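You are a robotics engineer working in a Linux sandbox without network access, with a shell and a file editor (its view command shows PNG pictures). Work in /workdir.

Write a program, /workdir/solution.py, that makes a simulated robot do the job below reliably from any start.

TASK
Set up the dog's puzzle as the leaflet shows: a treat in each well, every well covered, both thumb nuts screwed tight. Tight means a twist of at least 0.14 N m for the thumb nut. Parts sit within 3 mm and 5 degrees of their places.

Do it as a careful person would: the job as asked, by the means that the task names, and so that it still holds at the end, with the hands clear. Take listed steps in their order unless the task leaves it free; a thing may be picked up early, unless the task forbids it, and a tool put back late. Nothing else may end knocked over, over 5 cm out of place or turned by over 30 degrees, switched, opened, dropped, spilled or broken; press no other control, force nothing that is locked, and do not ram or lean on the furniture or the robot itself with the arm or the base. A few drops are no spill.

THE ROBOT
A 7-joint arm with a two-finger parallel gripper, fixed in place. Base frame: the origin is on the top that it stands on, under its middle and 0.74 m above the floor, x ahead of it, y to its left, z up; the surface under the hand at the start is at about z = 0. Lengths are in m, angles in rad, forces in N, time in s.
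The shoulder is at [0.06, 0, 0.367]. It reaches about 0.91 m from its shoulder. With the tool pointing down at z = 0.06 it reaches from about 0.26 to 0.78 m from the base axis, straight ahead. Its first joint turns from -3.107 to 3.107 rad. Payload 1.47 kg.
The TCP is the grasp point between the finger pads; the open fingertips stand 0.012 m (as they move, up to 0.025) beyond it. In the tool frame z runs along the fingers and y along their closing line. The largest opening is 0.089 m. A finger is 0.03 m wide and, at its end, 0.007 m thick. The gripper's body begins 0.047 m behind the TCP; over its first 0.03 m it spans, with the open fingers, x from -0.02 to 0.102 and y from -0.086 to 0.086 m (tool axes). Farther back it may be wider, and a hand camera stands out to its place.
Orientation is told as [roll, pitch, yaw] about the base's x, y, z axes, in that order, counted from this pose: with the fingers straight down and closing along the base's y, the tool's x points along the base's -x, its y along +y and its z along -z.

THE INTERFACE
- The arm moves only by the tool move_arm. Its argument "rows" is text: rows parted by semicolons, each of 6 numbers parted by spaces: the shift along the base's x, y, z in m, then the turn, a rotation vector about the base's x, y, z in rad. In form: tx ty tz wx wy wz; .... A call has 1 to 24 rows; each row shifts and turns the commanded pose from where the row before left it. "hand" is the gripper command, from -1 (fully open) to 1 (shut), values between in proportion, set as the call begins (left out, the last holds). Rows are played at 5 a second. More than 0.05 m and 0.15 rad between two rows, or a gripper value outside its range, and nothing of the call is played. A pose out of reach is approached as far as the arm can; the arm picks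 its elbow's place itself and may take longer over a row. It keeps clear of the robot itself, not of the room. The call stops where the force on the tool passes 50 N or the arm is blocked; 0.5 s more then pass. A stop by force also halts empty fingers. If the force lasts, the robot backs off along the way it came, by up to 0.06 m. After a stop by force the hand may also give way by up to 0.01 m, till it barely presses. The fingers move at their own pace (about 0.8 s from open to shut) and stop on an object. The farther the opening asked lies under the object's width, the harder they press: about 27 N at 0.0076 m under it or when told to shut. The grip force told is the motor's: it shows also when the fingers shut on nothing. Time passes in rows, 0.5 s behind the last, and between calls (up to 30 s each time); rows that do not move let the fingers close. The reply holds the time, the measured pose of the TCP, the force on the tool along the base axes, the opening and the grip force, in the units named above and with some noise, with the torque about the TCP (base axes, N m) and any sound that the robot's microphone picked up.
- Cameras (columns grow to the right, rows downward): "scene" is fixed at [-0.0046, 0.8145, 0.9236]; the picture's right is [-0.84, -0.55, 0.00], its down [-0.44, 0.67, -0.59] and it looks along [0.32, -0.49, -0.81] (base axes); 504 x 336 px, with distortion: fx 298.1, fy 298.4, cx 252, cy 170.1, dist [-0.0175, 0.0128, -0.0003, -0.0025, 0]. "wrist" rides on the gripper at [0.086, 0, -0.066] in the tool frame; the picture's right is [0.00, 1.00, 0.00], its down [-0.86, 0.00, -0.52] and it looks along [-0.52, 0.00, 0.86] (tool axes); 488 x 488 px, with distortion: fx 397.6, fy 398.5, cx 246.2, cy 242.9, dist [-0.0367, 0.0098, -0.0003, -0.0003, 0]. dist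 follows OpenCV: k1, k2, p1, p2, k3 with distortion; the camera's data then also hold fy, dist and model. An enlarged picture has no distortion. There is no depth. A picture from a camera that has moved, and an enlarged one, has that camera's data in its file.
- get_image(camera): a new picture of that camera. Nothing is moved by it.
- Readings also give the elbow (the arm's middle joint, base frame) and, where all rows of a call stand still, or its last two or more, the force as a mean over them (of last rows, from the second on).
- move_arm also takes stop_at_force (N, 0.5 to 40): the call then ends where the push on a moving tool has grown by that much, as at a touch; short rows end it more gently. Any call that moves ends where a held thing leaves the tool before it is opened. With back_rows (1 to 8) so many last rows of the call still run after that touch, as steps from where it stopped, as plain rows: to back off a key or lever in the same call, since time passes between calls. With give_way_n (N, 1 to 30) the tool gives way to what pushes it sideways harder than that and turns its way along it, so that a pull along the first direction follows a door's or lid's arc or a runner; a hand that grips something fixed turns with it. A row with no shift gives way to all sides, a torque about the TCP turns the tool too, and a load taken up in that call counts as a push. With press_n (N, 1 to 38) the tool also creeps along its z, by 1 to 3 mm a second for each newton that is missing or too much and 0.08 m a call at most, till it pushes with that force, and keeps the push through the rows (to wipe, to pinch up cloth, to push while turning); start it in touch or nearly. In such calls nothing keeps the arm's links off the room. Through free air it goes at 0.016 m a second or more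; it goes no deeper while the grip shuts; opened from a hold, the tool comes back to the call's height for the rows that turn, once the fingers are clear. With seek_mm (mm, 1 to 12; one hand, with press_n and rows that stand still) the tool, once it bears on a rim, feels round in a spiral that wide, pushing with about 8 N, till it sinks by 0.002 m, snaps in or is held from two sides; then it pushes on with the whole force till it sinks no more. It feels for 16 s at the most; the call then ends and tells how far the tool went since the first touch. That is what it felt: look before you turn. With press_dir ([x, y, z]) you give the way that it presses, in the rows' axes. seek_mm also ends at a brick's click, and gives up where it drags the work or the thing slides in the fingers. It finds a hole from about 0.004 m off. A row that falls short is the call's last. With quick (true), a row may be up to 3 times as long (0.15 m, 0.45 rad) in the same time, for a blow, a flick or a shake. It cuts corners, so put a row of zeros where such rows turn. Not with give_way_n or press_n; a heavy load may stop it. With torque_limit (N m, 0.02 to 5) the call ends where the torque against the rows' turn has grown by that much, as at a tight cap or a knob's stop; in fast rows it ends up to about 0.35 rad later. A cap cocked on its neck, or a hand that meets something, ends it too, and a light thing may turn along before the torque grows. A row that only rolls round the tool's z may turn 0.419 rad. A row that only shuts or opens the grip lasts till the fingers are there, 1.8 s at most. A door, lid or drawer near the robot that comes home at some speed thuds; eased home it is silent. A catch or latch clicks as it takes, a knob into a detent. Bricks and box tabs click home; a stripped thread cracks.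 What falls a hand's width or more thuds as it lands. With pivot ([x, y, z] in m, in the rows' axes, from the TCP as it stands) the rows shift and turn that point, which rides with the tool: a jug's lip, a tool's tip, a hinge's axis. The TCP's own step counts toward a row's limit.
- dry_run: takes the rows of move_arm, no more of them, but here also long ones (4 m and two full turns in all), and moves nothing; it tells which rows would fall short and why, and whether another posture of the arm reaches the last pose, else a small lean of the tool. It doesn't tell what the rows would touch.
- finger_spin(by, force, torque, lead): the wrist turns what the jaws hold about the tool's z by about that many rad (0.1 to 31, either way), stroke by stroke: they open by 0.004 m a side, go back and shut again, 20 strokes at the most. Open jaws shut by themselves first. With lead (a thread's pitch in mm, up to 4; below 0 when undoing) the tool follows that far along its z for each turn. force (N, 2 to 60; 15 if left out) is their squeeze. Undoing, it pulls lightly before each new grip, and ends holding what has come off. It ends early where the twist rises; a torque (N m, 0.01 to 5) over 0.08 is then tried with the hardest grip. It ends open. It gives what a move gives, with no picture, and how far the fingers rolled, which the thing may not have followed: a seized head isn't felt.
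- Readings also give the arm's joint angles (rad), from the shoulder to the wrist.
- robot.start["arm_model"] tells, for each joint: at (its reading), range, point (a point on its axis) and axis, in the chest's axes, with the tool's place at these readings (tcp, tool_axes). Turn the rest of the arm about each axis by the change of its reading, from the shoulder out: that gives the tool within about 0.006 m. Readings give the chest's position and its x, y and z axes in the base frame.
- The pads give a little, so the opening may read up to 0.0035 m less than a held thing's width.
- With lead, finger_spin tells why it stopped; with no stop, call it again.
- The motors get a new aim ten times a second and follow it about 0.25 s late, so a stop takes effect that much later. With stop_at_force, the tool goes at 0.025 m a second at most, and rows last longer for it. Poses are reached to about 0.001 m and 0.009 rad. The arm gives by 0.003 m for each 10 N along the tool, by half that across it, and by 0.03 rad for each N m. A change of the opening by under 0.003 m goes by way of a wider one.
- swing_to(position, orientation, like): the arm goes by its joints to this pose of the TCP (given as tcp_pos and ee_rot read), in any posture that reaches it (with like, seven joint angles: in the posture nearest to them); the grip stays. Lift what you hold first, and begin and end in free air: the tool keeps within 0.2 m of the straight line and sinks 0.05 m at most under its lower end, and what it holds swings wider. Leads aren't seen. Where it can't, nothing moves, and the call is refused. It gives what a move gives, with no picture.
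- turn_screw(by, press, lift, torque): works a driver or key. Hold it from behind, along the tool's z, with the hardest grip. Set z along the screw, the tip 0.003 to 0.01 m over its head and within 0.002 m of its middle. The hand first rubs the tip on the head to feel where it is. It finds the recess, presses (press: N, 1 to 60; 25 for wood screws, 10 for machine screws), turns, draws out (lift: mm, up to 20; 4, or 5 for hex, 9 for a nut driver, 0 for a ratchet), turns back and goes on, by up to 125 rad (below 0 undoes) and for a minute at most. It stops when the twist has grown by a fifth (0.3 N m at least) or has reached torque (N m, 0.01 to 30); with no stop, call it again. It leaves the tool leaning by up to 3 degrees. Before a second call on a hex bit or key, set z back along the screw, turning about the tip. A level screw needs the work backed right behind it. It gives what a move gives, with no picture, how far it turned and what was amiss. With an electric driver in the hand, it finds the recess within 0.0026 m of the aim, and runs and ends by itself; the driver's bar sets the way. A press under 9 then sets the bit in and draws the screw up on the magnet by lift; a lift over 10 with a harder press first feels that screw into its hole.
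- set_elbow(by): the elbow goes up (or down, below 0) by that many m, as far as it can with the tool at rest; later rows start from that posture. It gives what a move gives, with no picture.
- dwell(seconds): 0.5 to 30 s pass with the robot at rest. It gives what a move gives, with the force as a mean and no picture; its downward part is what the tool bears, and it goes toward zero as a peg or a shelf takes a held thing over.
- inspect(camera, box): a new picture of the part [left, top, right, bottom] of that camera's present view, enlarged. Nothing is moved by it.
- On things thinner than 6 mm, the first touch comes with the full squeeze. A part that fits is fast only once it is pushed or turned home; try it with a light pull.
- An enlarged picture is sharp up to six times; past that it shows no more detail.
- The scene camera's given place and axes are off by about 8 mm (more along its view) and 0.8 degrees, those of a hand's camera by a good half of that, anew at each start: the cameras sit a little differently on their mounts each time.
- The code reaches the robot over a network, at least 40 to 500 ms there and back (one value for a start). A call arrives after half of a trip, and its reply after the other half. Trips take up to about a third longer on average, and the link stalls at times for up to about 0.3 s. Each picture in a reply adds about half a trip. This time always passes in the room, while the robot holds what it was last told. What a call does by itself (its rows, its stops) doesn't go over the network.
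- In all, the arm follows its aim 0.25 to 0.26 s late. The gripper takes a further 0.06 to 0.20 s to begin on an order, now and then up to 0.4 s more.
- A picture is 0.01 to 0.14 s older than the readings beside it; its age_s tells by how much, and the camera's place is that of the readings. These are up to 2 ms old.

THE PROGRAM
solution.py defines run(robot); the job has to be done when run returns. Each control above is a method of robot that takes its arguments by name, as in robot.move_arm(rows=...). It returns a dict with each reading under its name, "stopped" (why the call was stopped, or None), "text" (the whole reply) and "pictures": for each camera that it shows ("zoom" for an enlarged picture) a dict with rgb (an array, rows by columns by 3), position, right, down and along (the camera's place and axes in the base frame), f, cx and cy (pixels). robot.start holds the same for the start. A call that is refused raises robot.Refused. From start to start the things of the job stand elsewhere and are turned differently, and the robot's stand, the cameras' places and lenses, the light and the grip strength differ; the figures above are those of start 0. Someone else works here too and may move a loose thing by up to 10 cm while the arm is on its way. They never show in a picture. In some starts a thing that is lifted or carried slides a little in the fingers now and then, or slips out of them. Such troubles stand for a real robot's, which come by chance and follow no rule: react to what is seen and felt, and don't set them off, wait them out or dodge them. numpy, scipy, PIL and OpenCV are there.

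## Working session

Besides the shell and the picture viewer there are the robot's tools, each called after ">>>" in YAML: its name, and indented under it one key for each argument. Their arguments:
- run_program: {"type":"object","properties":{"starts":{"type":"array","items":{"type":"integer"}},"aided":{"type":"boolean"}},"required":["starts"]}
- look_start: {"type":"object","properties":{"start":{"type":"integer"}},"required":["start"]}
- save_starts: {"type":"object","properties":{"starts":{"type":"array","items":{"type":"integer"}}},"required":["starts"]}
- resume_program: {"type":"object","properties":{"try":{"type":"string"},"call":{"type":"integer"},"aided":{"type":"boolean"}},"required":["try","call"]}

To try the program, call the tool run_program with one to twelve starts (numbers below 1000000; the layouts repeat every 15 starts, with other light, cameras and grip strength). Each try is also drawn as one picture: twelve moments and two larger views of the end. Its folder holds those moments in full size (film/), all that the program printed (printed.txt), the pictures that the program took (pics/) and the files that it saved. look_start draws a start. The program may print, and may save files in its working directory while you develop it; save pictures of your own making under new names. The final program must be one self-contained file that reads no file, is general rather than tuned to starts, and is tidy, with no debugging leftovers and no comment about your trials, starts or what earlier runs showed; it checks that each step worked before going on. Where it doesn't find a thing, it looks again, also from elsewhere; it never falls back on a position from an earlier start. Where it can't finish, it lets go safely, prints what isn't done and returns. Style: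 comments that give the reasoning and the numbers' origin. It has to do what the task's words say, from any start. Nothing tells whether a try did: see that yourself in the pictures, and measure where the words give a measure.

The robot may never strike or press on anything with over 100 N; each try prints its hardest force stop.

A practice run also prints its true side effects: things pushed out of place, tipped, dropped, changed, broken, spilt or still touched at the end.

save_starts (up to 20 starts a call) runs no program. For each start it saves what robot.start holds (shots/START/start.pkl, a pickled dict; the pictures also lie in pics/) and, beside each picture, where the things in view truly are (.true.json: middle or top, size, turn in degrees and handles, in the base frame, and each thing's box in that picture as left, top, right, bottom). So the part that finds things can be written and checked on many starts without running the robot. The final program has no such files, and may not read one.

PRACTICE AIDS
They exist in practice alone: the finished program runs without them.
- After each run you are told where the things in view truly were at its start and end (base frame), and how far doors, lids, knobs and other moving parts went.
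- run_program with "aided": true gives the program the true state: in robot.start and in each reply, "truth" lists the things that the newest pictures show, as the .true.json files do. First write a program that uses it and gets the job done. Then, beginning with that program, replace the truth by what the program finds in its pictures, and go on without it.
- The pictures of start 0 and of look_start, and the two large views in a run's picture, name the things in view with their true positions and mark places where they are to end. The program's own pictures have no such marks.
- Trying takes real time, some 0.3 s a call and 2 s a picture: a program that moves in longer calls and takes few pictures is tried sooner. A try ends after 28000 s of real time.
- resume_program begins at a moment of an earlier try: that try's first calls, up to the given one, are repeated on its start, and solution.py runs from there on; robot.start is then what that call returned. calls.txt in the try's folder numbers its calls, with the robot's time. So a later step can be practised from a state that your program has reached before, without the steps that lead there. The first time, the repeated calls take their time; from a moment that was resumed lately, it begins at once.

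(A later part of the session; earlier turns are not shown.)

```bash
cd /workdir && cat src/3_motion.py
```

```text
# ----------------------------------------------------------------------------------- motion
# The last joint is in the middle of its range when the camera is on the hand's far side, and at
# its end 3.05 rad from there. This "swivel" is kept within less, as the elbow shifts it a little.
MOST_SWIVEL = 2.7
# Upper arm and forearm add up to 0.649 m; some bend is kept.
MOST_STRETCH = 0.643
# Once the forearm has rolled by a quarter turn the wrist turns over, which takes 0.1 m off the reach.
MOST_ROLL = 1.5
# At this height of the TCP a carried part passes 0.02 m over the knobs on the board.
TRAVEL = 0.12


def to_polar(tool):
    """A tool pose as bearing, radius, height, swivel, lean and roll."""
    roll, lean, yaw = Rotation.from_matrix((tool @ DOWN)[:3, :3]).as_euler("xyz")
    place = tool[:3, 3]
    bearing = bearing_of(place)
    return np.array([bearing, radius_of(place), place[2], wrap(yaw - bearing - np.pi), lean, roll])


def from_polar(polar):
    bearing, radius, z, swivel, lean, roll = polar
    return tool_pose(around_shoulder(bearing, radius, z), bearing + np.pi + swivel, lean, roll)


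def swivel_of(tool):
    return to_polar(tool)[3]


def wrist_of(tool):
    """The wrist lies 0.247 m behind the TCP and 0.076 m to the side, towards the shoulder."""
    behind = backed(tool, 0.247)[:3, 3]
    inward = SHOULDER - behind
    inward -= tool[:3, 2] * (inward @ tool[:3, 2])
    return behind + 0.076 * inward / np.linalg.norm(inward)


def within_reach(tool):
    return np.linalg.norm(wrist_of(tool) - SHOULDER) < MOST_STRETCH


def box_points(solids, spacing):
    """Points over the faces of the solids' bounding boxes."""
    points = []
    for solid in solids:
        low, high = solid.min(axis=0), solid.max(axis=0)
        grid = cuboid(*[np.linspace(a, b, int(np.ceil((b - a) / spacing)) + 1) for a, b in zip(low, high)])
        points.append(grid[np.any(np.isclose(grid, low) | np.isclose(grid, high), axis=1)])
    return np.vstack(points)


def hand_points(gap, load=None):
    """The hand's surface in the tool's frame, with that of a thing that it holds."""
    points = [box_points(finger_solids(gap), 0.012), box_points(HAND_SOLIDS, 0.022)]
    if load:
        points += [moved(load.pose, solid) for solid in load.kind.solids]
    return np.vstack(points)


class Obstacles:
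    """Boxes to keep clear of, each with a margin of its own."""

    def __init__(self):
        self.boxes = []

    def add(self, solids, frame, margin):
        for solid in solids:
            low, high = solid.min(axis=0), solid.max(axis=0)
            self.boxes.append((inverse(frame @ pose((low + high) / 2)), (high - low) / 2, margin))

    def distance(self, points, radii=0.0):
        """The least room between balls at these points and the boxes, up to 0.05 m."""
        middle = points.mean(axis=0)
        extent = np.linalg.norm(points - middle, axis=1).max() + np.max(radii)
        least = 0.05
        for to_box, half, margin in self.boxes:
            if np.linalg.norm(np.maximum(np.abs(moved(to_box, middle)) - half, 0)) < extent + 0.07:
                beyond = np.abs(moved(to_box, points)) - half
                gaps = np.linalg.norm(np.maximum(beyond, 0), axis=1) + np.minimum(beyond.max(axis=1), 0)
                least = min(least, (gaps - radii).min() - margin)
        return least

    def hide(self, eye, points):
        """Which of the points lie in or behind a box, as seen from the eye."""
        hidden = np.zeros(len(points), bool)
        for to_box, half, margin in self.boxes:
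            start = moved(to_box, eye)
            ways = moved(to_box, points) - start + 1e-12
            shares = np.array([(side * (half + margin) - start) / ways for side in (-1, 1)])
            hidden |= shares.min(axis=0).max(axis=1) < np.minimum(shares.max(axis=0).min(axis=1), 1)
        return hidden

    def clearance(self, tool, hand):
        """The room left round the hand, the wrist and the forearm's lower end."""
        wrist = wrist_of(tool)
        forearm = SHOULDER + (0, 0, 0.1) - wrist  # the elbow is above the shoulder
        balls = [backed(tool, back)[:3, 3] for back in (0.16, 0.20, 0.24, 0.27)]
        balls += [wrist, wrist + 0.25 * forearm * (radius_of(wrist) > 0.3)]
        return min(self.distance(moved(tool, hand)), self.distance(np.array(balls), 0.052))


def eased(start, end, length, turn):
    """Steps from start to end that begin and end gently and keep within a row's limits."""
    count = int(np.ceil(1.5 * max(length / 0.045, turn / 0.135))) + 1
    shares = np.arange(1, count + 1) / count
    return [start + (end - start) * share for share in shares ** 2 * (3 - 2 * shares)]


def polar_path(corners):
    """Tool poses along legs that are straight in polar terms, so that they go round the robot."""
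    path = []
    for start, end in zip(corners, corners[1:]):
        change = np.abs(end - start)
        length = np.linalg.norm([change[0] * max(start[1], end[1]), change[1], change[2]])
        turn = np.linalg.norm([end[0] + end[3] - start[0] - start[3], change[4], change[5]])
        if length > 1e-4 or turn > 1e-3:
            path += [from_polar(polar) for polar in eased(start, end, length, turn)]
    return path


def straight_path(start, end, step):
    """Tool poses on the straight line, at most step apart."""
    shift, turn = end[:3, 3] - start[:3, 3], turn_between(start, end)
    count = int(max(1, np.ceil(np.linalg.norm(shift) / step), np.ceil(np.linalg.norm(turn) / 0.1)))
    return [shifted(start, np.r_[shift, turn] * (index + 1) / count) for index in range(count)]


def as_rows(start, path):
    rows = [np.r_[end[:3, 3] - begin[:3, 3], turn_between(begin, end)]
            for begin, end in zip([start] + path, path)]
    return "; ".join(" ".join(f"{number:.6f}" for number in row) for row in rows)


def hand_command(gap):
    return float(np.clip(1 - 2 * gap / FULL_GAP, -1, 1))


class Linkage:
    """The arm's joints, from the model that the robot tells."""

    def __init__(self, start):
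        model = start["arm_model"]
        chest = pose(start["chest position"])
        chest[:3, :3] = np.transpose(start["chest axes"])
        self.rest = np.array(model["at"])
        self.points = moved(chest, model["point"])
        self.axes = np.array(model["axis"]) @ chest[:3, :3].T
        self.tool = reading_pose(start)

    def at(self, angles):
        """The tool's pose at these angles, and how each joint then shifts and turns it."""
        frame, points, axes = np.eye(4), [], []
        turns = Rotation.from_rotvec(self.axes * (angles - self.rest)[:, None]).as_matrix()
        for point, axis, turn in zip(self.points, self.axes, turns):
            points.append(moved(frame, point))
            axes.append(frame[:3, :3] @ axis)
            frame = frame @ np.r_[np.c_[turn, point - turn @ point], [[0, 0, 0, 1]]]
        tool = frame @ self.tool
        return tool, np.c_[np.cross(axes, tool[:3, 3] - points), axes].T

    def along(self, angles, path):
        """The angles along a path: the robot always moves its joints by the least that it can."""
        angles = np.array(angles)
        for goal in path:
            for tool in straight_path(self.at(angles)[0], goal, 0.012):
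                reached, slopes = self.at(angles)
                error = np.r_[tool[:3, 3] - reached[:3, 3], turn_between(reached, tool)]
                angles = angles + slopes.T @ np.linalg.solve(slopes @ slopes.T + 1e-4 * np.eye(6), error)
            yield angles


class Arm:
    """Moves the arm to absolute poses.

    Rows count from the commanded pose, which the robot does not tell. The joints go in steps
    of 0.1 degrees, so the measured pose scatters round it by half a millimetre. It is therefore
    followed here by adding up the rows, and drawn to the running mean of the readings.
    """

    def __init__(self, robot):
        self.robot = robot
        self.linkage = Linkage(robot.start)
        self.upright = None  # the reply after the elbow was last raised
        self.choosy = True   # whether ways on which the wrist would turn over are refused
        self.take(robot.start)

    def take(self, reply):
        """Starts afresh from a reading, after a call that chose its own way."""
        self.reply = reply
        self.aim = self.tool
        self.readings = 1
        return reply

    @property
    def tool(self):
        return reading_pose(self.reply)

    @property
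    def gap(self):
        return self.reply["finger_gap"]

    @property
    def turned_over(self):
        return abs(self.reply["joint angles"][4]) > MOST_ROLL

    @property
    def polar(self):
        """The commanded pose; near the last joint's ends its reading tells the swivel's side."""
        polar = to_polar(self.aim)
        if abs(polar[3]) > 2.0 and polar[3] * self.reply["joint angles"][6] > 0:
            polar[3] -= 2 * np.pi * np.sign(polar[3])
        return polar

    def follow(self, path, **options):
        """Plays a path; gives the reason if it was cut short."""
        for first in range(0, len(path), 24):
            part = path[first:first + 24]
            self.reply = self.robot.move_arm(rows=as_rows(self.aim, part), **options)
            options.pop("hand", None)
            stopped = self.reply["stopped"]
            error = np.r_[self.tool[:3, 3] - part[-1][:3, 3], turn_between(part[-1], self.tool)]
            slack = 0.004 + 0.01 * np.ptp([tool[:3, 3] for tool in path], axis=0).sum()  # long moves settle late
            if stopped and "as far along as the tool got" in stopped:
                self.aim = nearest_on([self.aim] + part, self.tool[:3, 3])
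            elif stopped or np.linalg.norm(error[:3]) > slack or np.linalg.norm(error[3:]) > 0.03:
                self.take(self.reply)
                stopped = stopped or "the arm fell short"
            else:
                self.readings = min(self.readings + 1, 6)
                self.aim = shifted(part[-1], error / self.readings)
            if stopped:
                return stopped
        return None

    def line(self, goal, step=0.02, **options):
        return self.follow(straight_path(self.aim, goal, step), **options)

    def touch(self, goal, force=3.0, step=0.001):
        """Creeps towards the goal; tells whether something was met on the way."""
        stopped = self.line(goal, step, stop_at_force=force)
        if stopped and "as much as was asked" not in stopped:
            raise Setback(stopped)
        return bool(stopped)

    def grip(self, gap):
        """Sets the fingers' opening; at zero they take hold with their full force."""
        self.reply = self.robot.move_arm(rows="0 0 0 0 0 0", hand=hand_command(gap))

    def reaches(self, path):
        """Asks the robot, which knows its own body and its joints' ends."""
        picked = np.unique(np.linspace(0, len(path) - 1, 24).round().astype(int))
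        reply = self.robot.dry_run(rows=as_rows(self.aim, [path[index] for index in picked]))
        return "fall short" not in reply["text"]

    def can_follow(self, path):
        """Whether a path can be played with the wrist staying the right way up."""
        postures = self.linkage.along(self.reply["joint angles"], path)
        if self.choosy and not self.turned_over and any(abs(angles[4]) > MOST_ROLL for angles in postures):
            note("veto", to_polar(path[-1]))
            return False
        return self.reaches(path)

    def raise_elbow(self):
        """Turning the hand makes the elbow wander sideways; this brings it back to the top."""
        angles = self.reply["joint angles"]
        if self.reply is not self.upright and max(abs(angles[2]), abs(angles[4])) > 0.6:
            self.reply = self.upright = self.robot.set_elbow(by=0.3)
            note("elbow", np.array(angles) / 1000, np.array(self.reply["joint angles"]) / 1000, self.tool[:3, 3] - self.aim[:3, 3], self.reply["stopped"])

    def unwind(self, obstacles, hand):
        """Gives the arm an upright posture again, high over the table where the hand may swing."""
        bearing, _, _, swivel, lean, _ = self.polar
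        for turn, tilt, radius in itertools.product((0, 1, -1), (0, lean), (0.38, 0.52)):
            high = from_polar([bearing, radius, 0.44, np.clip(swivel + turn, -3, 3), tilt, 0])
            path = next(self.routes(high, obstacles, hand), None)
            if path and self.reaches(path):
                self.follow(path)
                break
        if self.tool[2, 3] > 0.38:  # a swing may sink by 0.05 m, and the leaflet is 0.27 m high
            yaw = bearing + np.pi + np.clip(swivel, -1, 1)
            with contextlib.suppress(self.robot.Refused):  # it may find a way the next time
                self.take(self.robot.swing_to(position=around_shoulder(bearing, 0.38, 0.44).tolist(),
                                              orientation=[0, 0, wrap(yaw)], like=[bearing, 0, 0, 1.7, 0, 1.4, 0]))
        note("unwound", np.array(self.reply["joint angles"]) / 1000, self.tool[:3, 3], self.reply["stopped"])

    def routes(self, goal, obstacles, hand):
        """The clear ways to a pose, the lowest and most direct first."""
        start, end = self.polar, to_polar(goal)
        # A way may be as tight as its ends are, but no tighter.
        least = min(0.004, obstacles.clearance(self.aim, hand), obstacles.clearance(goal, hand)) - 0.001
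        # Only a short way may stay low: something may have been put in it unseen.
        ways = [[start, end]] if apart(self.aim, goal) < 0.03 else []
        for height, radius in itertools.product((TRAVEL, 0.15, 0.19, 0.25, 0.36), (None, 0.6, 0.4)):
            ups = [start.copy(), end.copy()]
            for corner in ups:
                corner[2] = max(corner[2], height)
            if radius is None:
                ways.append([start, *ups, end])
                continue
            # Turn where there is room: drawn in from the leaflet, or out from the stand.
            for corner in ups:
                corner[1] = np.clip(corner[1], 0.33, radius)
            ways.append([start, *ups, end])
            ways.append([start, np.r_[start[:2], ups[0][2], start[3:]], *ups,
                         np.r_[end[:2], ups[1][2], end[3:]], end])
        for corners in ways:
            path = polar_path(corners) or [goal]
            if all(within_reach(tool) and obstacles.clearance(tool, hand) >= least for tool in path):
                yield path

    def travel(self, goal, obstacles, hand, then=(), gap=None):
        """Goes to a pose if the poses to follow can be reached from it; tells whether it did."""
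        self.raise_elbow()
        if abs(self.reply["joint angles"][4]) > MOST_ROLL - 0.3 and self.reply["grasp_force"] < 5:
            self.unwind(obstacles, hand)  # but nothing is carried that high
        for path in itertools.islice(self.routes(goal, obstacles, hand), 4):
            if self.can_follow(path + list(then)):
                # Two rows at rest let the arm settle before a picture is taken.
                options = {} if gap is None else {"hand": hand_command(gap)}
                stopped = self.follow(path + [goal] * 2, **options)
                if stopped:
                    raise Setback(stopped)
                return True
        return False


def nearest_on(path, place):
    """The pose on a path that is nearest to a place."""
    fine = [tool for start, end in zip(path, path[1:]) for tool in straight_path(start, end, 0.0001)]
    return min([path[0]] + fine, key=lambda tool: np.linalg.norm(tool[:3, 3] - place))
```

```bash
cd /workdir && cat src/2_vision.py
```

```text
# ----------------------------------------------------------------------------------- vision
TABLE_GREEN = np.array([0.82, 1.0, 0.80])  # the table's colour in neutral light
WOOD_HUE = (30, 44)


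class Camera:
    """What is learnt about the hand's camera during the job."""

    def __init__(self, start):
        self.mount = inverse(reading_pose(start)) @ camera_pose(start["pictures"]["wrist"])
        self.gains = np.ones(3)

    def balance(self, views):
        """Takes out the colour cast, by the table that fills much of these views."""
        pixels = np.vstack([view.rgb[::4, ::4].reshape(-1, 3) for view in views]).astype(float)
        red, green, blue = pixels.T
        table = pixels[(green > 0.545 * (red + blue)) & (green > 0.98 * red) & (green > 50)]
        if len(table):
            colour = np.median(table, axis=0)
            self.gains = TABLE_GREEN / colour * colour[1]
        for view in views:
            view.develop()


def reading_pose(reply):
    roll, pitch, yaw = reply["ee_rot"]
    return tool_pose(reply["tcp_pos"], yaw, pitch, roll)


def camera_pose(picture):
    result = pose(picture["position"])
    axes = np.array([picture["right"], picture["down"], picture["along"]]).T
    result[:3, :3] = Rotation.from_matrix(axes).as_matrix()
    return result


class View:
    """One picture of the hand's camera.

    It is placed by the tool's reading, in which the arm is also steered: the camera's place
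    as told with the picture differs from that by about a millimetre.
    """

    def __init__(self, picture, camera, tool, gap):
        self.camera, self.tool, self.gap = camera, tool, gap
        self.rgb = np.asarray(picture["rgb"])
        self.shape = self.rgb.shape[:2]
        self.focal = np.array([picture["f"], picture.get("fy", picture["f"])])
        # cx and cy count from the picture's corner, array indices from a pixel's middle.
        self.centre = np.array([picture["cx"], picture["cy"]]) - 0.5
        self.dist = np.array(picture.get("dist", np.zeros(5)), float)
        self.develop()

    def develop(self):
        smooth = cv2.GaussianBlur((self.rgb * self.camera.gains).astype(np.float32), (0, 0), 0.8)
        self.smooth = smooth
        hue, self.saturation, self.value = cv2.split(cv2.cvtColor(smooth, cv2.COLOR_RGB2HSV))
        self.hue = (hue + 90) % 360 - 90
        red, green, blue = cv2.split(smooth)
        self.table = (green > 0.545 * (red + blue) + 1) & (np.abs(red - blue) < 0.2 * green)
        # Shares of colour ignore shadows; the offsets keep the grain of dark pixels down.
        self.chroma = smooth / (smooth.sum(axis=2, keepdims=True) + 20)
        self.log = np.log(smooth + 10)

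    @property
    def pose(self):
        return self.tool @ self.camera.mount

    def pixels(self, points):
        """Where points given in the camera's frame show."""
        x, y = np.clip(points[:, :2] / np.maximum(points[:, 2:], 0.005), -3, 3).T
        k1, k2, p1, p2, k3 = self.dist
        r2 = np.minimum(x * x + y * y, 1.5)  # beyond the picture the lens model does not hold
        radial = 1 + r2 * (k1 + r2 * (k2 + r2 * k3))
        bent = np.c_[x * radial + 2 * p1 * x * y + p2 * (r2 + 2 * x * x),
                     y * radial + 2 * p2 * x * y + p1 * (r2 + 2 * y * y)]
        return bent * self.focal + self.centre

    def project(self, points):
        return self.pixels(moved(inverse(self.pose), points))

    def on_level(self, pixels, z):
        """The points at height z that these pixels show."""
        flat = (np.reshape(pixels, (-1, 1, 2)) - self.centre) / self.focal
        flat = cv2.undistortPoints(flat, np.eye(3), self.dist)[:, 0]
        rays = np.c_[flat, np.ones(len(flat))] @ self.pose[:3, :3].T
        eye = self.pose[:3, 3]
        return eye + rays * ((z - eye[2]) / np.minimum(rays[:, 2:], -0.05))

    def read(self, layer, pixels, outside=0):
        """A layer's values at these pixels."""
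        columns, rows = np.round(pixels).astype(int).T
        inside = (rows >= 0) & (rows < self.shape[0]) & (columns >= 0) & (columns < self.shape[1])
        return np.where(inside, layer[rows * inside, columns * inside], outside)

    def paint(self, solids, frame=np.eye(4), grow=0):
        """The pixels that these solids cover, with a rim of so many more."""
        mask = np.zeros(self.shape, np.uint8)
        to_camera = inverse(self.pose) @ frame
        for solid in solids:
            corners = moved(to_camera, solid)
            if corners[:, 2].max() > 0.02:
                hull = cv2.convexHull(np.round(self.pixels(corners) * 8).astype(np.int32))
                cv2.fillConvexPoly(mask, hull, 1, shift=3)
        return grown(mask, grow)

    def fingers(self, grow=5):
        return self.paint(finger_solids(self.gap), self.tool, grow)

    def coloured(self, hue, saturation):
        return ((self.hue > hue[0]) & (self.hue < hue[1]) & (self.saturation > saturation)
                & (self.value > 14))

    def table_top(self):
        """The table with whatever stands on it: the hull of its green."""
        green = cv2.erode(self.table.astype(np.uint8), np.ones((5, 5), np.uint8))
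        _, labels, stats, _ = cv2.connectedComponentsWithStats(green)
        areas = stats[1:, cv2.CC_STAT_AREA]
        mask = np.zeros(self.shape, np.uint8)
        if len(areas) and areas.max() > 500:
            large = np.isin(labels, 1 + np.flatnonzero(areas > 0.05 * areas.max()))
            cv2.fillConvexPoly(mask, cv2.convexHull(cv2.findNonZero(large.astype(np.uint8))), 1)
        return grown(mask, 4)


def grown(mask, by):
    kernel = cv2.getStructuringElement(cv2.MORPH_ELLIPSE, (2 * by + 1, 2 * by + 1))
    return cv2.dilate(mask.astype(np.uint8), kernel) > 0


def patches(mask, least):
    """The connected patches of a mask, the largest first, without thin fringes of colour."""
    opened = cv2.morphologyEx(mask.astype(np.uint8), cv2.MORPH_OPEN, np.ones((3, 3), np.uint8))
    _, labels, stats, _ = cv2.connectedComponentsWithStats(opened)
    areas = stats[1:, cv2.CC_STAT_AREA]
    return [labels == 1 + index for index in np.argsort(-areas) if areas[index] >= least]


def centroid(mask):
    moments = cv2.moments(mask.astype(np.uint8), binaryImage=True)
    return np.array([moments["m10"], moments["m01"]]) / max(moments["m00"], 1)


def outline(view, solids, to_camera):
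    """Points on the outline of joined solids, with directions that run round it clockwise."""
    seen = [view.pixels(moved(to_camera, solid)).astype(np.float32) for solid in solids]
    orders = [cv2.convexHull(pixels, returnPoints=False).ravel() for pixels in seen]
    points, directions = [], []
    for index, (solid, order) in enumerate(zip(solids, orders)):
        spots, ways = along_edges(list(zip(solid[order], solid[np.roll(order, -1)])), 0.002)
        pixels = view.pixels(moved(to_camera, spots))
        free = np.ones(len(spots), bool)
        for other in range(len(solids)):
            if other != index:
                hull = seen[other][orders[other]]
                free &= [cv2.pointPolygonTest(hull, tuple(pixel), True) < -1.5 for pixel in pixels]
        points.append(spots[free])
        directions.append(ways[free])
    return np.vstack(points), np.vstack(directions)


class Sight:
    """A model's edges as looked for in one view.

    Edges in the hidden pixels are left out, and so are those that lie behind the blockers.
    """

    def __init__(self, view, hidden, blockers=None):
        self.view, self.hidden, self.blockers = view, hidden, blockers

    def edges(self, to_camera):
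        return board_edges(inverse(to_camera)[:3, 3])

    def contrast(self, pixels):
        """How strong an edge is between each two samples across the model's edge."""
        return np.linalg.norm(self.steps(self.view.log, pixels), axis=-1)

    @staticmethod
    def samples(layer, pixels):
        pixels = pixels.astype(np.float32)
        return cv2.remap(layer, pixels[..., 0], pixels[..., 1], cv2.INTER_LINEAR,
                         borderMode=cv2.BORDER_REPLICATE)

    def steps(self, layer, pixels):
        values = self.samples(layer, pixels)
        return values[:, 8:] - values[:, :-8]

    def sharpest(self, pixels):
        """Near 1 where the brightness steps more than it does close by.

        Colour tells which edge it is, but spreads from the brighter side; this tells just where it is.
        """
        step = np.linalg.norm(self.steps(self.view.smooth, pixels), axis=-1)
        return step / (ndimage.maximum_filter1d(step, 17, axis=1) + 0.5)

    def match(self, to_camera, reach):
        """Searches across the edges for their image, as far as reach (m) to either side.

        Gives the model's points, the pixels found for them, the normals there, and which
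        of the points have a clear edge.
        """
        view = self.view
        points, directions = self.edges(to_camera)
        near = moved(to_camera, points)
        pixels = view.pixels(near)
        along = view.pixels(moved(to_camera, points + 1e-4 * directions)) - pixels
        along /= np.linalg.norm(along, axis=1, keepdims=True) + 1e-12
        normals = np.c_[along[:, 1], -along[:, 0]]
        shown = (near[:, 2] > 0.03) & ~view.read(self.hidden, pixels, True).astype(bool)
        shown &= np.all((pixels > 3) & (pixels < np.array(view.shape[::-1]) - 4), axis=1)
        if self.blockers:
            shown &= ~self.blockers.hide(view.pose[:3, 3], moved(view.pose, near))
        points, pixels, normals = points[shown], pixels[shown], normals[shown]
        if not len(points):
            return points, pixels, normals, np.zeros(0, bool)
        span = max(2.5, reach * view.focal[0] / np.median(near[shown, 2]))
        offsets = np.arange(-span - 1, span + 1.01, 0.25)  # a step spans 8 samples, or 2 pixels
        strength = self.contrast(pixels[:, None] + offsets[:, None] * normals[:, None])
        offsets = offsets[4:-4]
        # Among edges of like strength the nearest is the likeliest.
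        best = (strength * (1 - 0.4 * (offsets / span) ** 2)).argmax(axis=1)
        found = pixels + offsets[best, None] * normals
        clear = (strength[np.arange(len(best)), best] > 0.06) & (best > 0) & (best < len(offsets) - 1)
        return points, found, normals, clear & ~view.read(self.hidden, found, True).astype(bool)


class PartSight(Sight):
    """A part's outline, which is where its own colour ends."""

    def __init__(self, view, hidden, kind, blockers=None):
        super().__init__(view, hidden, blockers)
        self.kind = kind
        self.colour = self.shades = None

    def edges(self, to_camera):
        view = self.view
        if self.colour is None:
            own = view.paint(self.kind.solids, view.pose @ to_camera) & ~self.hidden
            own &= view.coloured(self.kind.hue, self.kind.saturation)
            self.colour = np.median(view.chroma[own], axis=0) if own.any() else np.full(3, np.nan)
            # Its lit and its shaded sides differ, so the colour near each place is kept too.
            weights = own[..., None] + np.float32(0.001)
            sums = cv2.blur(np.dstack([np.where(own[..., None], view.chroma, self.colour) * weights, weights]), (15, 15))
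            self.shades = (sums[..., :3] / sums[..., 3:]).astype(np.float32)
        return outline(view, self.kind.solids, to_camera)

    def contrast(self, pixels):
        chroma = self.samples(self.view.chroma, pixels)
        offsets = chroma - self.colour
        # Glare draws the part's colour towards white, so that way is also left out once.
        paler = 1 / 3 - self.colour
        glare = np.clip(offsets @ paler / (paler @ paler), 0, 1)[..., None] * paler
        near = self.samples(self.shades, pixels.mean(axis=1, keepdims=True))
        unlike = np.linalg.norm([offsets, offsets - glare, chroma - near], axis=-1)
        ending = ndimage.maximum_filter1d((unlike[..., 8:] - unlike[..., :-8]).max(axis=0), 9, axis=1)
        return np.nan_to_num(4 * ending * self.sharpest(pixels))


class LeafletSight(Sight):
    """The leaflet's outline, which is where the table's green begins."""

    def edges(self, to_camera):
        return outline(self.view, [LEAFLET_HULL], to_camera)

    def contrast(self, pixels):
        greener = ndimage.maximum_filter1d(self.steps(self.view.chroma, pixels) @ (-1, 2, -1), 9, axis=1)
        return 3 * greener * self.sharpest(pixels)


@dataclass
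class Fit:
    values: np.ndarray
    share: float    # of the edge points in view that lie on an edge in the picture
    misfit: float   # their mean distance from it, in pixels, with the far ones counted as just off it


def refine(sights, to_camera, spread, reaches, tolerance=1.3):
    """Fits values so that the edges of to_camera(values, view) fall on those in the views.

    The values start at zero and are held to it by their spread. Each round searches less far.
    A point lies on an edge if it is within tolerance pixels of it.
    """
    spread = np.asarray(spread, float)
    values, errors, total = np.zeros(len(spread)), np.zeros(0), 0
    for reach in reaches:
        matches = [sight.match(to_camera(values, sight.view), reach) for sight in sights]
        total = sum(len(clear) for *_, clear in matches)

        def distances(trial):
            return np.concatenate([
                ((sight.view.pixels(moved(to_camera(trial, sight.view), points[clear]))
                  - found[clear]) * normals[clear]).sum(axis=1)
                for sight, (points, found, normals, clear) in zip(sights, matches)])

        scale = max(0.6, 500 * reach)  # pixels; matches further off than this count little
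        for _ in range(4):
            errors = distances(values)
            slopes = np.array([(distances(values + 1e-5 * unit) - errors) / 1e-5
                               for unit in np.eye(len(values))])
            # Neighbouring points err alike, so each counts as if it were off by 2 pixels.
            weights = 1 / (1 + (errors / scale) ** 2) / 2.0 ** 2
            values = values - np.linalg.solve(
                (slopes * weights) @ slopes.T + np.diag(spread ** -2),
                (slopes * weights) @ errors + values / spread ** 2)
        errors = np.abs(distances(values))
    total = max(total, 12)  # a handful of points proves nothing
    most = 1.5 * tolerance
    return Fit(values, (errors < tolerance).sum() / total,
               (np.minimum(errors, most).sum() + most * (total - len(errors))) / total)


def shifted(frame, values):
    """A frame after a shift along the base's axes and a turn about its own origin."""
    result = twist(np.r_[0, 0, 0, values[3:6]]) @ frame
    result[:3, 3] = frame[:3, 3] + values[:3]
    return result


def fit_pose(sights, guess, spread, reaches, tolerance=1.3):
    """Refines a pose in the base frame; spread holds for its shift and its turn."""
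    fit = refine(sights, lambda values, view: inverse(view.pose) @ shifted(guess, values),
                 spread, reaches, tolerance)
    return shifted(guess, fit.values), fit


FIXED = 1e-5  # the spread of a value that is known


def flat(shift, turn, height=FIXED):
    """The spread of a thing that lies level."""
    return [shift, shift, height, FIXED, FIXED, turn]


def rough_pose(view, patch, kind, z, hidden):
    """The level pose at height z in which a part best covers a patch."""
    middle = centroid(patch)
    height = z + kind.height / 3
    start = view.on_level(middle, height)[0]
    best = Thing(kind, pose(start), 0.0)
    for yaw in np.arange(0, kind.symmetry, np.pi / 18) if kind.symmetry else [0.0]:
        frame = pose((*start[:2], z), yaw)
        for _ in range(2):
            drawn = view.paint(kind.solids, frame) & ~hidden
            if drawn.any():
                frame[:2, 3] += (start - view.on_level(centroid(drawn), height)[0])[:2]
        drawn = view.paint(kind.solids, frame) & ~hidden
        match = (drawn & patch).sum() / (drawn | patch).sum()
        if match > best.match:
            best = Thing(kind, frame, match)
    return best


def crossing(views, masks):
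    """The point at which the rays through the masks' middles meet; for one ray, the deck's level."""
    weights = np.diag([0, 0, 1e-4])
    pulls = weights[2] * DECK
    for view, mask in zip(views, masks):
        eye = view.pose[:3, 3]
        ray = view.on_level(centroid(mask), 0)[0] - eye
        across = np.eye(3) - np.outer(ray, ray) / (ray @ ray)
        weights, pulls = weights + across, pulls + across @ eye
    return np.linalg.solve(weights, pulls)


def hole_votes(views, frame):
    """In how many views, less those that speak against it, a nut's dark hole is in its foot."""
    votes = 0
    for view, (z, side) in itertools.product(views, ((0, -1), (NUT.height, 1))):
        way = view.pose[:3, 3] - moved(frame, (0, 0, z))
        if side * frame[:3, 2] @ way > 0.25 * np.linalg.norm(way):
            inner, ring = (np.median(view.read(view.value, view.project(moved(frame, disc(radius, z)))))
                           for radius in (0.0015, 0.009))
            votes += -side if inner < 0.6 * ring else side
    return votes


def tumbled_pose(sights, masks, ground):
    """The pose, in any orientation, that best fits a part's patches in several views; and how well."""
    kind, views = sights[0].kind, [sight.view for sight in sights]
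    middle = crossing(views, masks)
    faces = np.vstack([kind.corners * (share, share, 1) for share in (1, 0.5, 0)])

    def drawn(frame):
        return [sight.view.paint(kind.solids, frame) & ~sight.hidden for sight in sights]

    def match(frame):
        return np.mean([(one & other).sum() / (one | other).sum() for one, other in zip(drawn(frame), masks)])

    def sense(frame):
        """The outline hardly tells up from down; but a part neither floats nor sinks in."""
        room = ground.distance(moved(frame, faces))
        return -5 * max(0, -room, room - 0.008) + (0.04 * hole_votes(views, frame) if kind is NUT else 0)

    step = np.pi / 8
    guesses = []
    for tilt in step * np.arange(5 if kind is TREAT else 9):  # a treat is as good either way up
        for way in np.linspace(0, 2 * np.pi, max(1, round(16 * np.sin(tilt))), endpoint=False):
            for yaw in np.arange(0, max(kind.symmetry, step) - 0.01, step):
                frame = pose(middle, way, tilt) @ pose((0, 0, -kind.height / 3), yaw)
                guesses.append(pose(middle - crossing(views, drawn(frame))) @ frame)
    fits = [fit_pose(sights, guess, [0.006] * 3 + [0.25] * 3, (0.006, 0.004, 0.002, 0.001, 0.001))
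            for guess in sorted(guesses, key=lambda guess: -match(guess) - sense(guess))[:16]]
    note("tumbled", kind.name, [(frame, fit, float(match(frame)), float(sense(frame))) for frame, fit in fits])
    return max(((frame, (fit.share + match(frame)) / 2) for frame, fit in fits),
               key=lambda pair: pair[1] + sense(pair[0]))


def spot_parts(view, hidden):
    """The parts that lie on the table in this view, roughly placed."""
    hidden = hidden | view.fingers()
    allowed = view.table_top() & ~hidden
    things = []
    for kind in KINDS:
        for patch in patches(view.coloured(kind.hue, kind.saturation) & allowed, 25):
            place = view.on_level(centroid(patch), 0.01)[0]
            size = view.paint(kind.solids, pose((*place[:2], 0))).sum()
            # Treats and covers share their hue, but a cover is either stronger in colour or aglare.
            strong = np.median(view.saturation[patch]) > 0.72
            light = np.median(view.value[patch]) / table_value(view)
            likely = {TREAT: not strong and light < 1.35, COVER: strong or light > 1}.get(kind, True)
            if likely and 0.3 * size < patch.sum() < 1.8 * size:
                thing = rough_pose(view, patch, kind, 0.0, hidden)
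                thing.match *= min(1.0, patch.sum() / (0.7 * size))  # less if partly hidden
                things.append(thing)
    return [thing for thing in things if thing.match > 0.3]


def board_patch(view, hidden):
    """The largest patch of wood on the table, or None."""
    wood = view.coloured(WOOD_HUE, 0.36) & view.table_top() & ~hidden
    found = patches(wood, 1500)
    return found[0] if found else None


def paper_and_print(view):
    """The pixels of paper, and those among coloured drawings on it; a pale wall has none of these."""
    paper = (view.saturation < 0.2) & ~view.table & (view.value > 0.7 * table_value(view))
    ink = (view.saturation > 0.3) & ~view.table & (view.value > 0.3 * table_value(view))
    outlines = ink & grown(paper, 3) & ~grown(view.table & (view.saturation > 0.12), 4)
    # The drawings are up to 50 pixels wide and as far apart; a lone edge does not outlast this.
    drawn = ~grown(~grown(outlines, 25), 31)
    printed = grown(drawn, 22) & ~view.table
    return paper | printed, printed


def find_leaflet(views):
    """The leaflet's pose: where a printed sheet stands behind a strip of bare table."""
    across = np.linspace(-0.195, 0.195, 9)
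    up = np.linspace(0.015, 0.29, 6)
    sheet = moved(LEAFLET_SHEET, [(x, y, 0) for x in across for y in up])
    beside = moved(LEAFLET_SHEET, [(side * 0.232, y, 0) for side in (-1, 1) for y in up])
    before = np.array([(x, -0.018, 0) for x in np.linspace(-0.22, 0.22, 13)])
    layers = [[cv2.GaussianBlur(((2.0 * mask - 1) * ~view.fingers()).astype(np.float32), (0, 0), 3)
               for mask in (*paper_and_print(view), view.table)] for view in views]

    def scores(trials, printed=1):
        x, y, yaw = (column[:, None] for column in trials.T)
        total = np.zeros(len(trials))
        for points, layer, sign in ((sheet, 0, 0.5), (sheet, 1, printed), (beside, 0, -1), (before, 2, 1.5)):
            placed = np.stack([x + np.cos(yaw) * points[:, 0] - np.sin(yaw) * points[:, 1],
                               y + np.sin(yaw) * points[:, 0] + np.cos(yaw) * points[:, 1],
                               0 * x + points[:, 2]], axis=-1).reshape(-1, 3)
            for view, both in zip(views, layers):
                votes = view.read(both[layer], view.project(placed))
                total += sign * votes.reshape(len(trials), -1).sum(axis=1)
        return total

    # It stands within the arm's reach and faces the robot, give or take 50 degrees.
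    trials = np.array([(*around_shoulder(bearing, radius, 0)[:2], bearing - np.pi / 2 + facing)
                       for radius in np.arange(0.3, 0.85, 0.03)
                       for bearing in np.arange(-1.9, 1.9, 0.045 / radius)
                       for facing in np.arange(-0.9, 0.91, 0.15)])
    trials = trials[np.argsort(-scores(trials))[:25]]
    for step in (0.016, 0.008, 0.008, 0.004, 0.002):
        moves = cuboid(*[(-1, 0, 1)] * 3) * (step, step, 4 * step)
        trials = (trials[:, None] + moves).reshape(-1, 3)
        # The print tells which thing it is, but only the paper's outline just where it stands.
        trials = trials[np.argsort(-scores(trials, printed=step > 0.01))[:25]]
    x, y, yaw = trials[0]
    return pose((x, y, 0), yaw), scores(trials[:1])[0] / len(sheet)


def table_value(view):
    return np.median(view.value[view.table]) if view.table.any() else np.inf


def around_shoulder(bearing, radius, z):
    return np.array([SHOULDER[0] + radius * np.cos(bearing), radius * np.sin(bearing), z])


def bearing_of(place):
    return np.arctan2(place[1], place[0] - SHOULDER[0])


def radius_of(place):
    return np.hypot(place[0] - SHOULDER[0], place[1])


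def board_guesses(view, patch):
    """The two poses, half a turn apart, of the rectangle round a patch of wood."""
    corners = view.on_level(cv2.findNonZero(patch.astype(np.uint8))[:, 0], DECK)[:, :2]
    middle, (length, width), degrees = cv2.minAreaRect(corners.astype(np.float32))
    yaw = np.radians(degrees + 90 * (width > length))
    return [pose((*middle, 0), yaw + turn) for turn in (0, np.pi)]
```

```bash
cd /workdir && cat src/4_scene.py
```

```text
# ------------------------------------------------------------------------------------ scene
TABLE_SOLID = cuboid((-2, 2), (-2, 2), (-1, 0))


def aimed(target, distance, swivel, lean):
    """The tool pose in which the camera looks at a point from that far."""
    tool = tool_pose((0, 0, 0), bearing_of(target) + np.pi + swivel, lean)
    tool[:3, 3] = target - tool[:3, :3] @ (CAMERA_PLACE + distance * CAMERA_AXIS)
    return tool


def guided(slot):
    """The pose in its guide that is nearest to where a slot's part is thought to lie."""
    x, y, z = slot.lying[:3, 3]
    if slot.kind is COVER:
        eye = moved(slot.pose, (COVER_ARM, 0, 0))
        return pose(eye, np.arctan2(eye[1] - y, eye[0] - x)) @ pose((-COVER_ARM, 0, 0))
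    return {SLIDER: pose((x, CHANNEL_Y, DECK)), BLOCK: slot.pose,
            NUT: pose((*slot.pose[:2, 3], z))}.get(slot.kind, slot.lying)


class Scene:
    """What is known of the table, kept up to date by looking."""

    def __init__(self, robot, arm):
        self.robot, self.arm = robot, arm
        self.camera = Camera(robot.start)
        self.slots = leaflet_steps()
        self.leaflet = self.board = None
        self.leaflet_margin = 0.016  # the survey places it no better than this
        self.loose = []     # the parts that lie on the table
        self.held = None    # the part in the hand, posed in the tool's frame
        self.taken = None   # that pose as it was when the fingers closed
        self.overview = []  # the views of the last survey

    def picture(self):
        reply = self.robot.get_image(camera="wrist")
        return View(reply["pictures"]["wrist"], self.camera, self.arm.tool, self.arm.gap)

    def fixtures(self):
        """The robot's stand, the leaflet and the wall."""
        obstacles = Obstacles()
        obstacles.add(STAND_SOLIDS, np.eye(4), 0.004)
        if self.leaflet is not None:
            obstacles.add([np.vstack(LEAFLET_TILES)], self.leaflet @ LEAFLET_SHEET, self.leaflet_margin)
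            obstacles.add(LEAFLET_BACKING, self.leaflet, 0.004)
        return obstacles

    def obstacles(self, skip=None):
        obstacles = self.fixtures()
        obstacles.add([TABLE_SOLID], np.eye(4), -0.004)
        if self.board is not None:
            obstacles.add(BOARD_SOLIDS, self.board, -0.002)
        for slot in self.slots:
            if slot.lying is not None and slot is not skip:
                obstacles.add(slot.kind.solids, self.board @ slot.lying, 0.0)
        for thing in self.loose:
            if thing is not skip:
                obstacles.add(thing.kind.solids, thing.pose, 0.003)
        return obstacles

    def hand(self, gap=None):
        return hand_points(self.arm.gap if gap is None else gap, self.held)

    def foreground(self, view):
        """The pixels of the hand, its load, the stand and the leaflet with its drawn parts."""
        mask = view.fingers() | view.paint(STAND_SOLIDS[:1], grow=3)
        if self.leaflet is not None:
            mask |= view.paint(LEAFLET_TILES, self.leaflet @ LEAFLET_SHEET, 6)
        if self.held:
            mask |= view.paint(self.held.kind.solids, view.tool @ self.held.pose, 8)
        return mask

    def off_table(self, view):
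        """The pixels in which nothing can be seen lying on the table."""
        mask = self.foreground(view)
        if self.board is not None:
            mask |= view.paint(BOARD_SOLIDS, self.board, 4) | self.on_board(view, self.board)
        return mask

    def on_board(self, view, board, skip=None):
        """The pixels of the parts that have been fitted; the treats lie below the rims."""
        mask = np.zeros(view.shape, bool)
        for slot in self.slots:
            if slot.lying is not None and slot is not skip and slot.kind is not TREAT:
                mask |= view.paint(slot.kind.solids, board @ slot.lying, 3)
        return mask

    def look_at(self, target, distance=0.26, swivel=None, lean=0.35):
        """A view of a point, as nearly from that side and at that lean as there is room for."""
        obstacles, fixtures, hand = self.obstacles(), self.fixtures(), self.hand()
        wanted = np.clip(self.arm.polar[3], -1.5, 1.5) if swivel is None else swivel
        choices = itertools.product(wanted + np.arange(-2, 2.1, 0.5), lean + np.arange(-0.6, 0.61, 0.2))
        for turn, tilt in sorted(choices, key=lambda c: abs(c[0] - wanted) + 3 * abs(c[1] - lean)):
            tool = aimed(target, distance, turn, tilt)
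            sight_line = np.linspace(moved(tool, CAMERA_PLACE), target, 14)[:-2]
            if (abs(swivel_of(tool)) < MOST_SWIVEL and within_reach(tool)
                    and obstacles.clearance(tool, hand) > 0.02 and fixtures.distance(sight_line) > 0.012
                    and self.arm.travel(tool, obstacles, hand)):
                return self.picture()
        raise Setback("there is no place to look from")

    def survey(self, again=0):
        """Looks over the table from high up; each repeat does so from other places."""
        arm = self.arm
        if self.leaflet is None:
            # Nothing is known yet: rise, and draw in over the stand, before turning the hand.
            start = arm.polar
            above = start + (0, 0, 0.06, 0, 0, 0)
            drawn_in = np.r_[start[0], 0.4, 0.46, start[3:]]
            arm.follow(polar_path([start, above, drawn_in, np.r_[drawn_in[:3], 0, 0, 0]]))
        # From 0.5 m up five views overlap and show the half circle that the arm reaches.
        radius, z, lean = ((0.39, 0.5, 0.58), (0.36, 0.42, 0.25), (0.42, 0.42, 0.8))[again % 3]
        bearings = np.linspace(-1.5, 1.5, 5) if again == 0 else np.linspace(-1.8, 1.8, 8)
        views = []
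        for bearing in bearings[::-1] if arm.polar[0] > 0 else bearings:
            if arm.travel(from_polar([bearing, radius, z, 0, lean, 0]), self.obstacles(), self.hand()):
                views.append(self.picture())
        if not views:
            raise Setback("there is no place to look from")
        self.overview = views
        if self.leaflet is None:
            self.camera.balance(views)
            leaflet, score = find_leaflet(views)
            note("leaflet", leaflet, score)
            if score < 0.9:  # a strip of table before nothing at all scores 0.5
                raise Setback("the leaflet was not found")
            self.leaflet = leaflet

    def board_sight(self, view, board):
        return Sight(view, self.foreground(view) | self.on_board(view, board))

    def find_board(self, views):
        """Finds the board anew, as the largest patch of wood in these views."""
        found = [(board_patch(view, self.foreground(view)), view) for view in views]
        found = [(patch, view) for patch, view in found if patch is not None]
        if not found:
            raise Setback("the board was not found")
        patch, view = max(found, key=lambda pair: pair[0].sum())
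        for _ in range(3):
            view = self.look_at(view.on_level(centroid(patch), DECK)[0], 0.44, 0.0, STRAIGHT_DOWN)
            patch = board_patch(view, self.foreground(view))
            if patch is None:
                break
            fits = [fit_pose([self.board_sight(view, guess)], guess, [0.02, 0.02, 0.006, 0.01, 0.01, 0.1],
                             (0.012, 0.008, 0.005, 0.003, 0.002))
                    for guess in board_guesses(view, patch)]
            board, fit = min(fits, key=lambda pair: pair[1].misfit)
            note("board", board, [f[1] for f in fits])
            if fit.share > 0.6:
                self.board = pose((*board[:2, 3], 0), yaw_of(board))
                return view
        raise Setback("the board was not found")

    def calibrate(self, first):
        """Finds how the camera sits on the hand, from views of the board from several sides."""
        middle = moved(self.board, (0, 0, DECK))
        views = [first] + [self.look_at(middle, distance, swivel, lean) for distance, swivel, lean in (
            (0.30, -1.8, 0.3), (0.20, -0.9, 0.0), (0.26, 0.0, 0.3), (0.20, 0.9, 0.1), (0.26, 1.8, 0.5))]
        sights = [self.board_sight(view, self.board) for view in views]
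        # The mount is told to be off by about 5 mm and half a degree. The table is level.
        spread = np.r_[[0.005] * 3, [0.01] * 3, flat(0.01, 0.03, 0.001)]
        guess, mount = self.board, self.camera.mount
        fit = refine(sights, lambda values, view: inverse(view.tool @ mount @ twist(values[:6]))
                     @ shifted(guess, values[6:]), spread, (0.012, 0.008, 0.005, 0.003, 0.0015, 0.001))
        note("calibration", fit)
        if fit.share < 0.6:
            raise Setback("the views of the board do not agree")
        self.camera.mount = mount @ twist(fit.values[:6])
        self.board = shifted(guess, fit.values[6:])

    def measure_leaflet(self):
        """Refines the leaflet's pose by its outline, so that parts close to it can be taken."""
        sights = [LeafletSight(view, view.fingers()) for view in self.overview]
        leaflet, fit = fit_pose(sights, self.leaflet, flat(0.015, 0.08), (0.035, 0.02, 0.012, 0.006, 0.003))
        note("leaflet fit", leaflet, fit)
        if fit.share > 0.45:
            self.leaflet, self.leaflet_margin = leaflet, 0.006

    def explore(self):
        """Finds the leaflet, the board, the camera's true place and the parts."""
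        for again in range(3):
            try:
                self.survey(again)
                self.calibrate(self.find_board(self.overview))
                self.measure_leaflet()
                for view in self.overview:
                    self.notice(view)
                return
            except Setback as setback:
                note("setback", str(setback))
                reason = setback
        raise Stuck(reason)

    def track_board(self, view):
        """Refines the board's pose in a view; tells whether it is still about where it was."""
        sights = [self.board_sight(view, self.board)]
        # The model and the camera's place are good to 0.6 mm, which from close by is some pixels.
        tolerance = max(1.3, 0.0006 * view.focal[0] / (view.pose[2, 3] - DECK))
        reaches = (0.003, 0.0015, 0.001)
        board, fit = fit_pose(sights, self.board, flat(0.003, 0.015), reaches, tolerance)
        if fit.share < 0.92:  # it stands loose, and a few newtons shove it
            shoved = min((fit_pose(sights, pose(shift) @ self.board, flat(0.005, 0.04), reaches, tolerance)
                          for shift in np.vstack([disc(0.004, 0, corners=6), disc(0.008, 0, corners=12)])),
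                         key=lambda pair: pair[1].misfit)
            if shoved[1].share > fit.share + 0.08:
                board, fit = shoved
        note("track", board, fit)
        if fit.share < 0.7:
            return False
        self.board = board
        return True

    def follow_board(self, distance=0.44):
        """A view of the board from above; the board is found anew if it has been moved."""
        view = self.look_at(moved(self.board, (0, 0, DECK)), distance, 0.0, STRAIGHT_DOWN)
        if not self.track_board(view):
            view = self.find_board([view])
            self.track_board(view)
        return view

    def notice(self, view):
        """Brings the list of loose parts up to date with a view; gives those that it shows."""
        hidden = self.off_table(view)
        shown = []
        for thing in spot_parts(view, hidden):
            known = [old for old in self.loose
                     if old.kind is thing.kind and apart(old.pose, thing.pose) < 0.025]
            if not known:
                self.loose.append(thing)
            elif thing.match > min(known[0].match, 0.6):
                known[0].pose, known[0].match = thing.pose, thing.match
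            shown.append(known[0] if known else thing)
        # Glare can hide a part's colour, so it is only dropped where something else shows instead.
        known = np.any([view.table] + [view.paint(thing.kind.solids, thing.pose, 2) for thing in shown], axis=0)
        for thing in list(self.loose):
            place = view.paint(thing.kind.solids, thing.pose) & ~hidden
            if thing not in shown and place.sum() > 100 and known[place].mean() > 0.75:
                self.loose.remove(thing)
        return shown

    def missing(self, kind):
        """How many more parts of a kind are needed than are known."""
        return (sum(slot.kind is kind and slot.lying is None for slot in self.slots)
                - sum(thing.kind is kind and thing.match > 0 for thing in self.loose))

    def search(self, kind):
        """Looks over the whole table for missing parts of a kind."""
        for again in range(1, 4):
            if self.missing(kind) > 0:
                self.survey(again)
                for view in self.overview:
                    self.notice(view)
                for view in self.overview:
                    for patch in self.strays(view, kind)[0][:max(0, self.missing(kind))]:
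                        self.loose.append(Thing(kind, pose(crossing([view], [patch])), fallen=True))

    def strays(self, view, kind):
        """The patches of a kind's colour that are no known part's, and the pixels that may hide more."""
        own = view.coloured(kind.hue, kind.saturation) & ~view.coloured(WOOD_HUE, 0)
        hidden = self.foreground(view)
        known = [(thing.kind, thing.pose) for thing in self.loose if thing.match > 0]
        known += [(slot.kind, self.board @ slot.lying) for slot in self.slots if slot.lying is not None
                  and not (slot.kind is TREAT and kind is not TREAT)]
        for other, frame in known:
            alike = other.hue[0] < kind.hue[1] - 5 and kind.hue[0] < other.hue[1] - 5
            hidden |= view.paint(other.solids, frame, 4) & (alike | ~grown(own, 3))
        own &= view.table_top() & ~hidden
        found = []
        for patch in patches(own, 25):
            size = view.paint(kind.solids, pose(crossing([view], [patch]))).sum()
            if 0.2 * size < patch.sum() < 2 * size:
                found.append(patch)
        return found, hidden

    def blockers(self, skip=None):
        """What may stand between the camera and a part on the board."""
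        blockers = Obstacles()
        blockers.add(RAIL_SOLIDS, self.board, 0.0003)
        for slot in self.slots:
            if slot.lying is not None and slot is not skip:
                blockers.add(slot.kind.solids, self.board @ slot.lying, 0.0003)
        return blockers

    def examine_fallen(self, thing):
        """Finds how a fallen part lies, from three sides; gives the last view."""
        kind, place = thing.kind, thing.pose[:3, 3]
        thing.match = 0.0
        sights, masks = [], []
        for distance, swivel, lean in ((0.38, None, 0.5), (0.22, -1.6, 0.1), (0.22, 0, 0.1), (0.22, 1.6, 0.1)):
            view = self.look_at(place, distance, swivel, lean)
            found, hidden = self.strays(view, kind)
            offsets = [np.linalg.norm((crossing([view], [patch]) - place)[:2]) for patch in found]
            if found and (not sights or min(offsets) < 0.04):
                masks.append(found[np.argmin(offsets)])
                sights.append(PartSight(view, hidden, kind, self.blockers()))
                place = crossing([sight.view for sight in sights], masks)
        if len(sights) > 1:
            thing.pose, thing.match = tumbled_pose(sights, masks, self.obstacles(thing))
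        note("fallen", kind.name, thing.pose, float(thing.match), len(sights))
        if thing.match < 0.4:
            self.loose.remove(thing)
            raise Setback(f"the {kind.name} was not found where it fell")
        return view

    def fell_into_well(self, thing):
        """Whether a fallen part is a treat below the rim of an empty well, which it then fills."""
        lying = inverse(self.board) @ thing.pose
        for slot in self.slots:
            if (thing.kind is slot.kind is TREAT and slot.lying is None and apart(lying, slot.pose) < WELL_RADIUS
                    and moved(lying, TREAT.corners)[:, 2].max() < DECK + 0.0005):
                slot.lying, slot.done = lying, True
                self.loose.remove(thing)
                return True
        return False

    def measure(self, thing, views, last=False):
        """Refines the pose of a part on the table; tells whether it fits these views."""
        kind = thing.kind
        sights = [PartSight(view, self.off_table(view), kind) for view in views]
        spread = flat(0.01, 0.3 if kind.symmetry else FIXED)
        # What has no table showing round it lies on the tray.
        view = views[0]
        rim = view.paint(kind.solids, thing.pose, 9) & ~view.paint(kind.solids, thing.pose, 4)
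        rim &= ~self.off_table(view)
        thing.pose[2, 3] = TRAY_FLOOR if view.table[rim].sum() < 0.3 * rim.sum() else 0.0
        note("rim", float(view.table[rim].mean()))
        # A slider is only 2 mm longer than wide, too little for the rough pose to tell.
        guesses = [thing.pose @ pose(yaw=turn) for turn in (0, np.pi / 2)[:1 + (kind is SLIDER)]]
        fits = [fit_pose(sights, guess, spread, (0.004, 0.002, 0.001, 0.001)) for guess in guesses]
        found, fit = min(fits, key=lambda pair: pair[1].misfit)
        note("measure", kind.name, found, [f[1] for f in fits])
        if fit.share < 0.5 or (last and fit_pose(sights[-1:], found, [FIXED] * 6, [0.001])[1].share < 0.4):
            return False
        thing.pose = found
        return True

    def examine(self, thing):
        """A close view of a loose part, or of one of its kind near its place, and that part."""
        side = (None, 1.2, -1.2)[thing.tries % 3]
        thing.tries += 1
        if thing.fallen:
            return thing, self.examine_fallen(thing)
        for _ in range(3):
            place = moved(thing.pose, (0, 0, 0.01))
            view = self.look_at(place, swivel=side)
            shown = [other for other in self.notice(view) if other.kind is thing.kind]
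            if thing in self.loose and thing.match > 0:  # glare may hide its colour
                shown.append(thing)
            nearest = min(shown, key=lambda other: apart(other.pose, pose(place)), default=None)
            if nearest is None:
                break
            thing = nearest
            if apart(thing.pose, pose(place)) < 0.04:
                fits = self.measure(thing, [view])
                if fits and (thing.kind is not NUT or hole_votes([view], thing.pose) >= 0):
                    return thing, view
                thing.fallen = fits or thing.tries > 1
                break
        thing.match *= thing.fallen
        raise Setback(f"the {thing.kind.name} was not found as it had been")

    def measure_held(self, view):
        """Refines the held part's pose in the hand; tells whether it shows there."""
        held = self.held
        sights = [PartSight(view, view.fingers(4), held.kind)]
        to_camera = inverse(self.camera.mount)
        turn = 0.1 if held.kind.symmetry else FIXED
        # One view hardly tells a shift across the fingers from one along them. But a part is
        # taken to within a millimetre; after that it slides along them or swings between them.
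        slid = [0.0007, 0.0005, 0.004, 0.005, 0.02, turn / 2]
        swung = [0.004, 0.002, 0.006, 0.15, 0.15, 1.5 * turn]
        pads = pose((0, 0, tip_reach(view.gap) - 0.007))
        guesses = [(self.taken, slid, 0.0), (raised(self.taken, 0.007), slid, 0.1)]
        guesses += [(pads @ pose(lean=swing) @ inverse(pads) @ self.taken, swung, 0.2)
                    for swing in (0, 0.25, -0.25, 0.5, -0.5)]
        best = 0.45
        for guess, spread, handicap in guesses:
            if 0.95 - handicap > best:
                fit = refine(sights, lambda values, _: to_camera @ shifted(guess, values),
                             spread, (0.008, 0.005, 0.0025, 0.001, 0.0006)[spread is slid:])
                if fit.share - handicap > best:
                    best, held.pose = fit.share - handicap, shifted(guess, fit.values)
                    note("held", held.kind.name, held.pose, fit, self.taken)
        return best > 0.45

    def measure_fitted(self, slot, view):
        """Refines where a slot's part lies on the board; tells whether it shows there."""
        kind, hidden = slot.kind, self.foreground(view)
        if kind is TREAT:
            hidden |= ~view.paint([disc(WELL_RADIUS - 0.001, DECK, *slot.pose[:2, 3])], self.board)
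        # What guides a part leaves it about a millimetre of play; a cover swings about its eye.
        spread = {TREAT: flat(0.01, 0.2), SLIDER: [0.01, *flat(0.0006, 0.015)[1:]], BLOCK: flat(0.0006, 0.015),
                  COVER: flat(0.0005, 0.2), NUT: flat(0.0005, FIXED, 0.005)}[kind]
        pivot = pose((COVER_ARM * (kind is COVER), 0, 0))
        guess = guided(slot) @ pivot

        def lying(values):
            return shifted(guess, values) @ inverse(pivot)

        to_camera = inverse(view.pose) @ self.board
        fit = refine([PartSight(view, hidden, kind, self.blockers(slot))],
                     lambda values, _: to_camera @ lying(values),
                     spread, (0.006, 0.003, 0.001, 0.001)[kind is BLOCK:])
        place = view.paint(kind.solids, self.board @ lying(fit.values)) & ~hidden
        own = view.coloured(kind.hue, kind.saturation)[place]
        note("fitted", slot.name, inverse(slot.pose) @ lying(fit.values), fit, own.sum() / max(1, len(own)))
        if fit.share < 0.5 or own.sum() < 0.15 * len(own):
            return False
        slot.lying = lying(fit.values)
        return True
```

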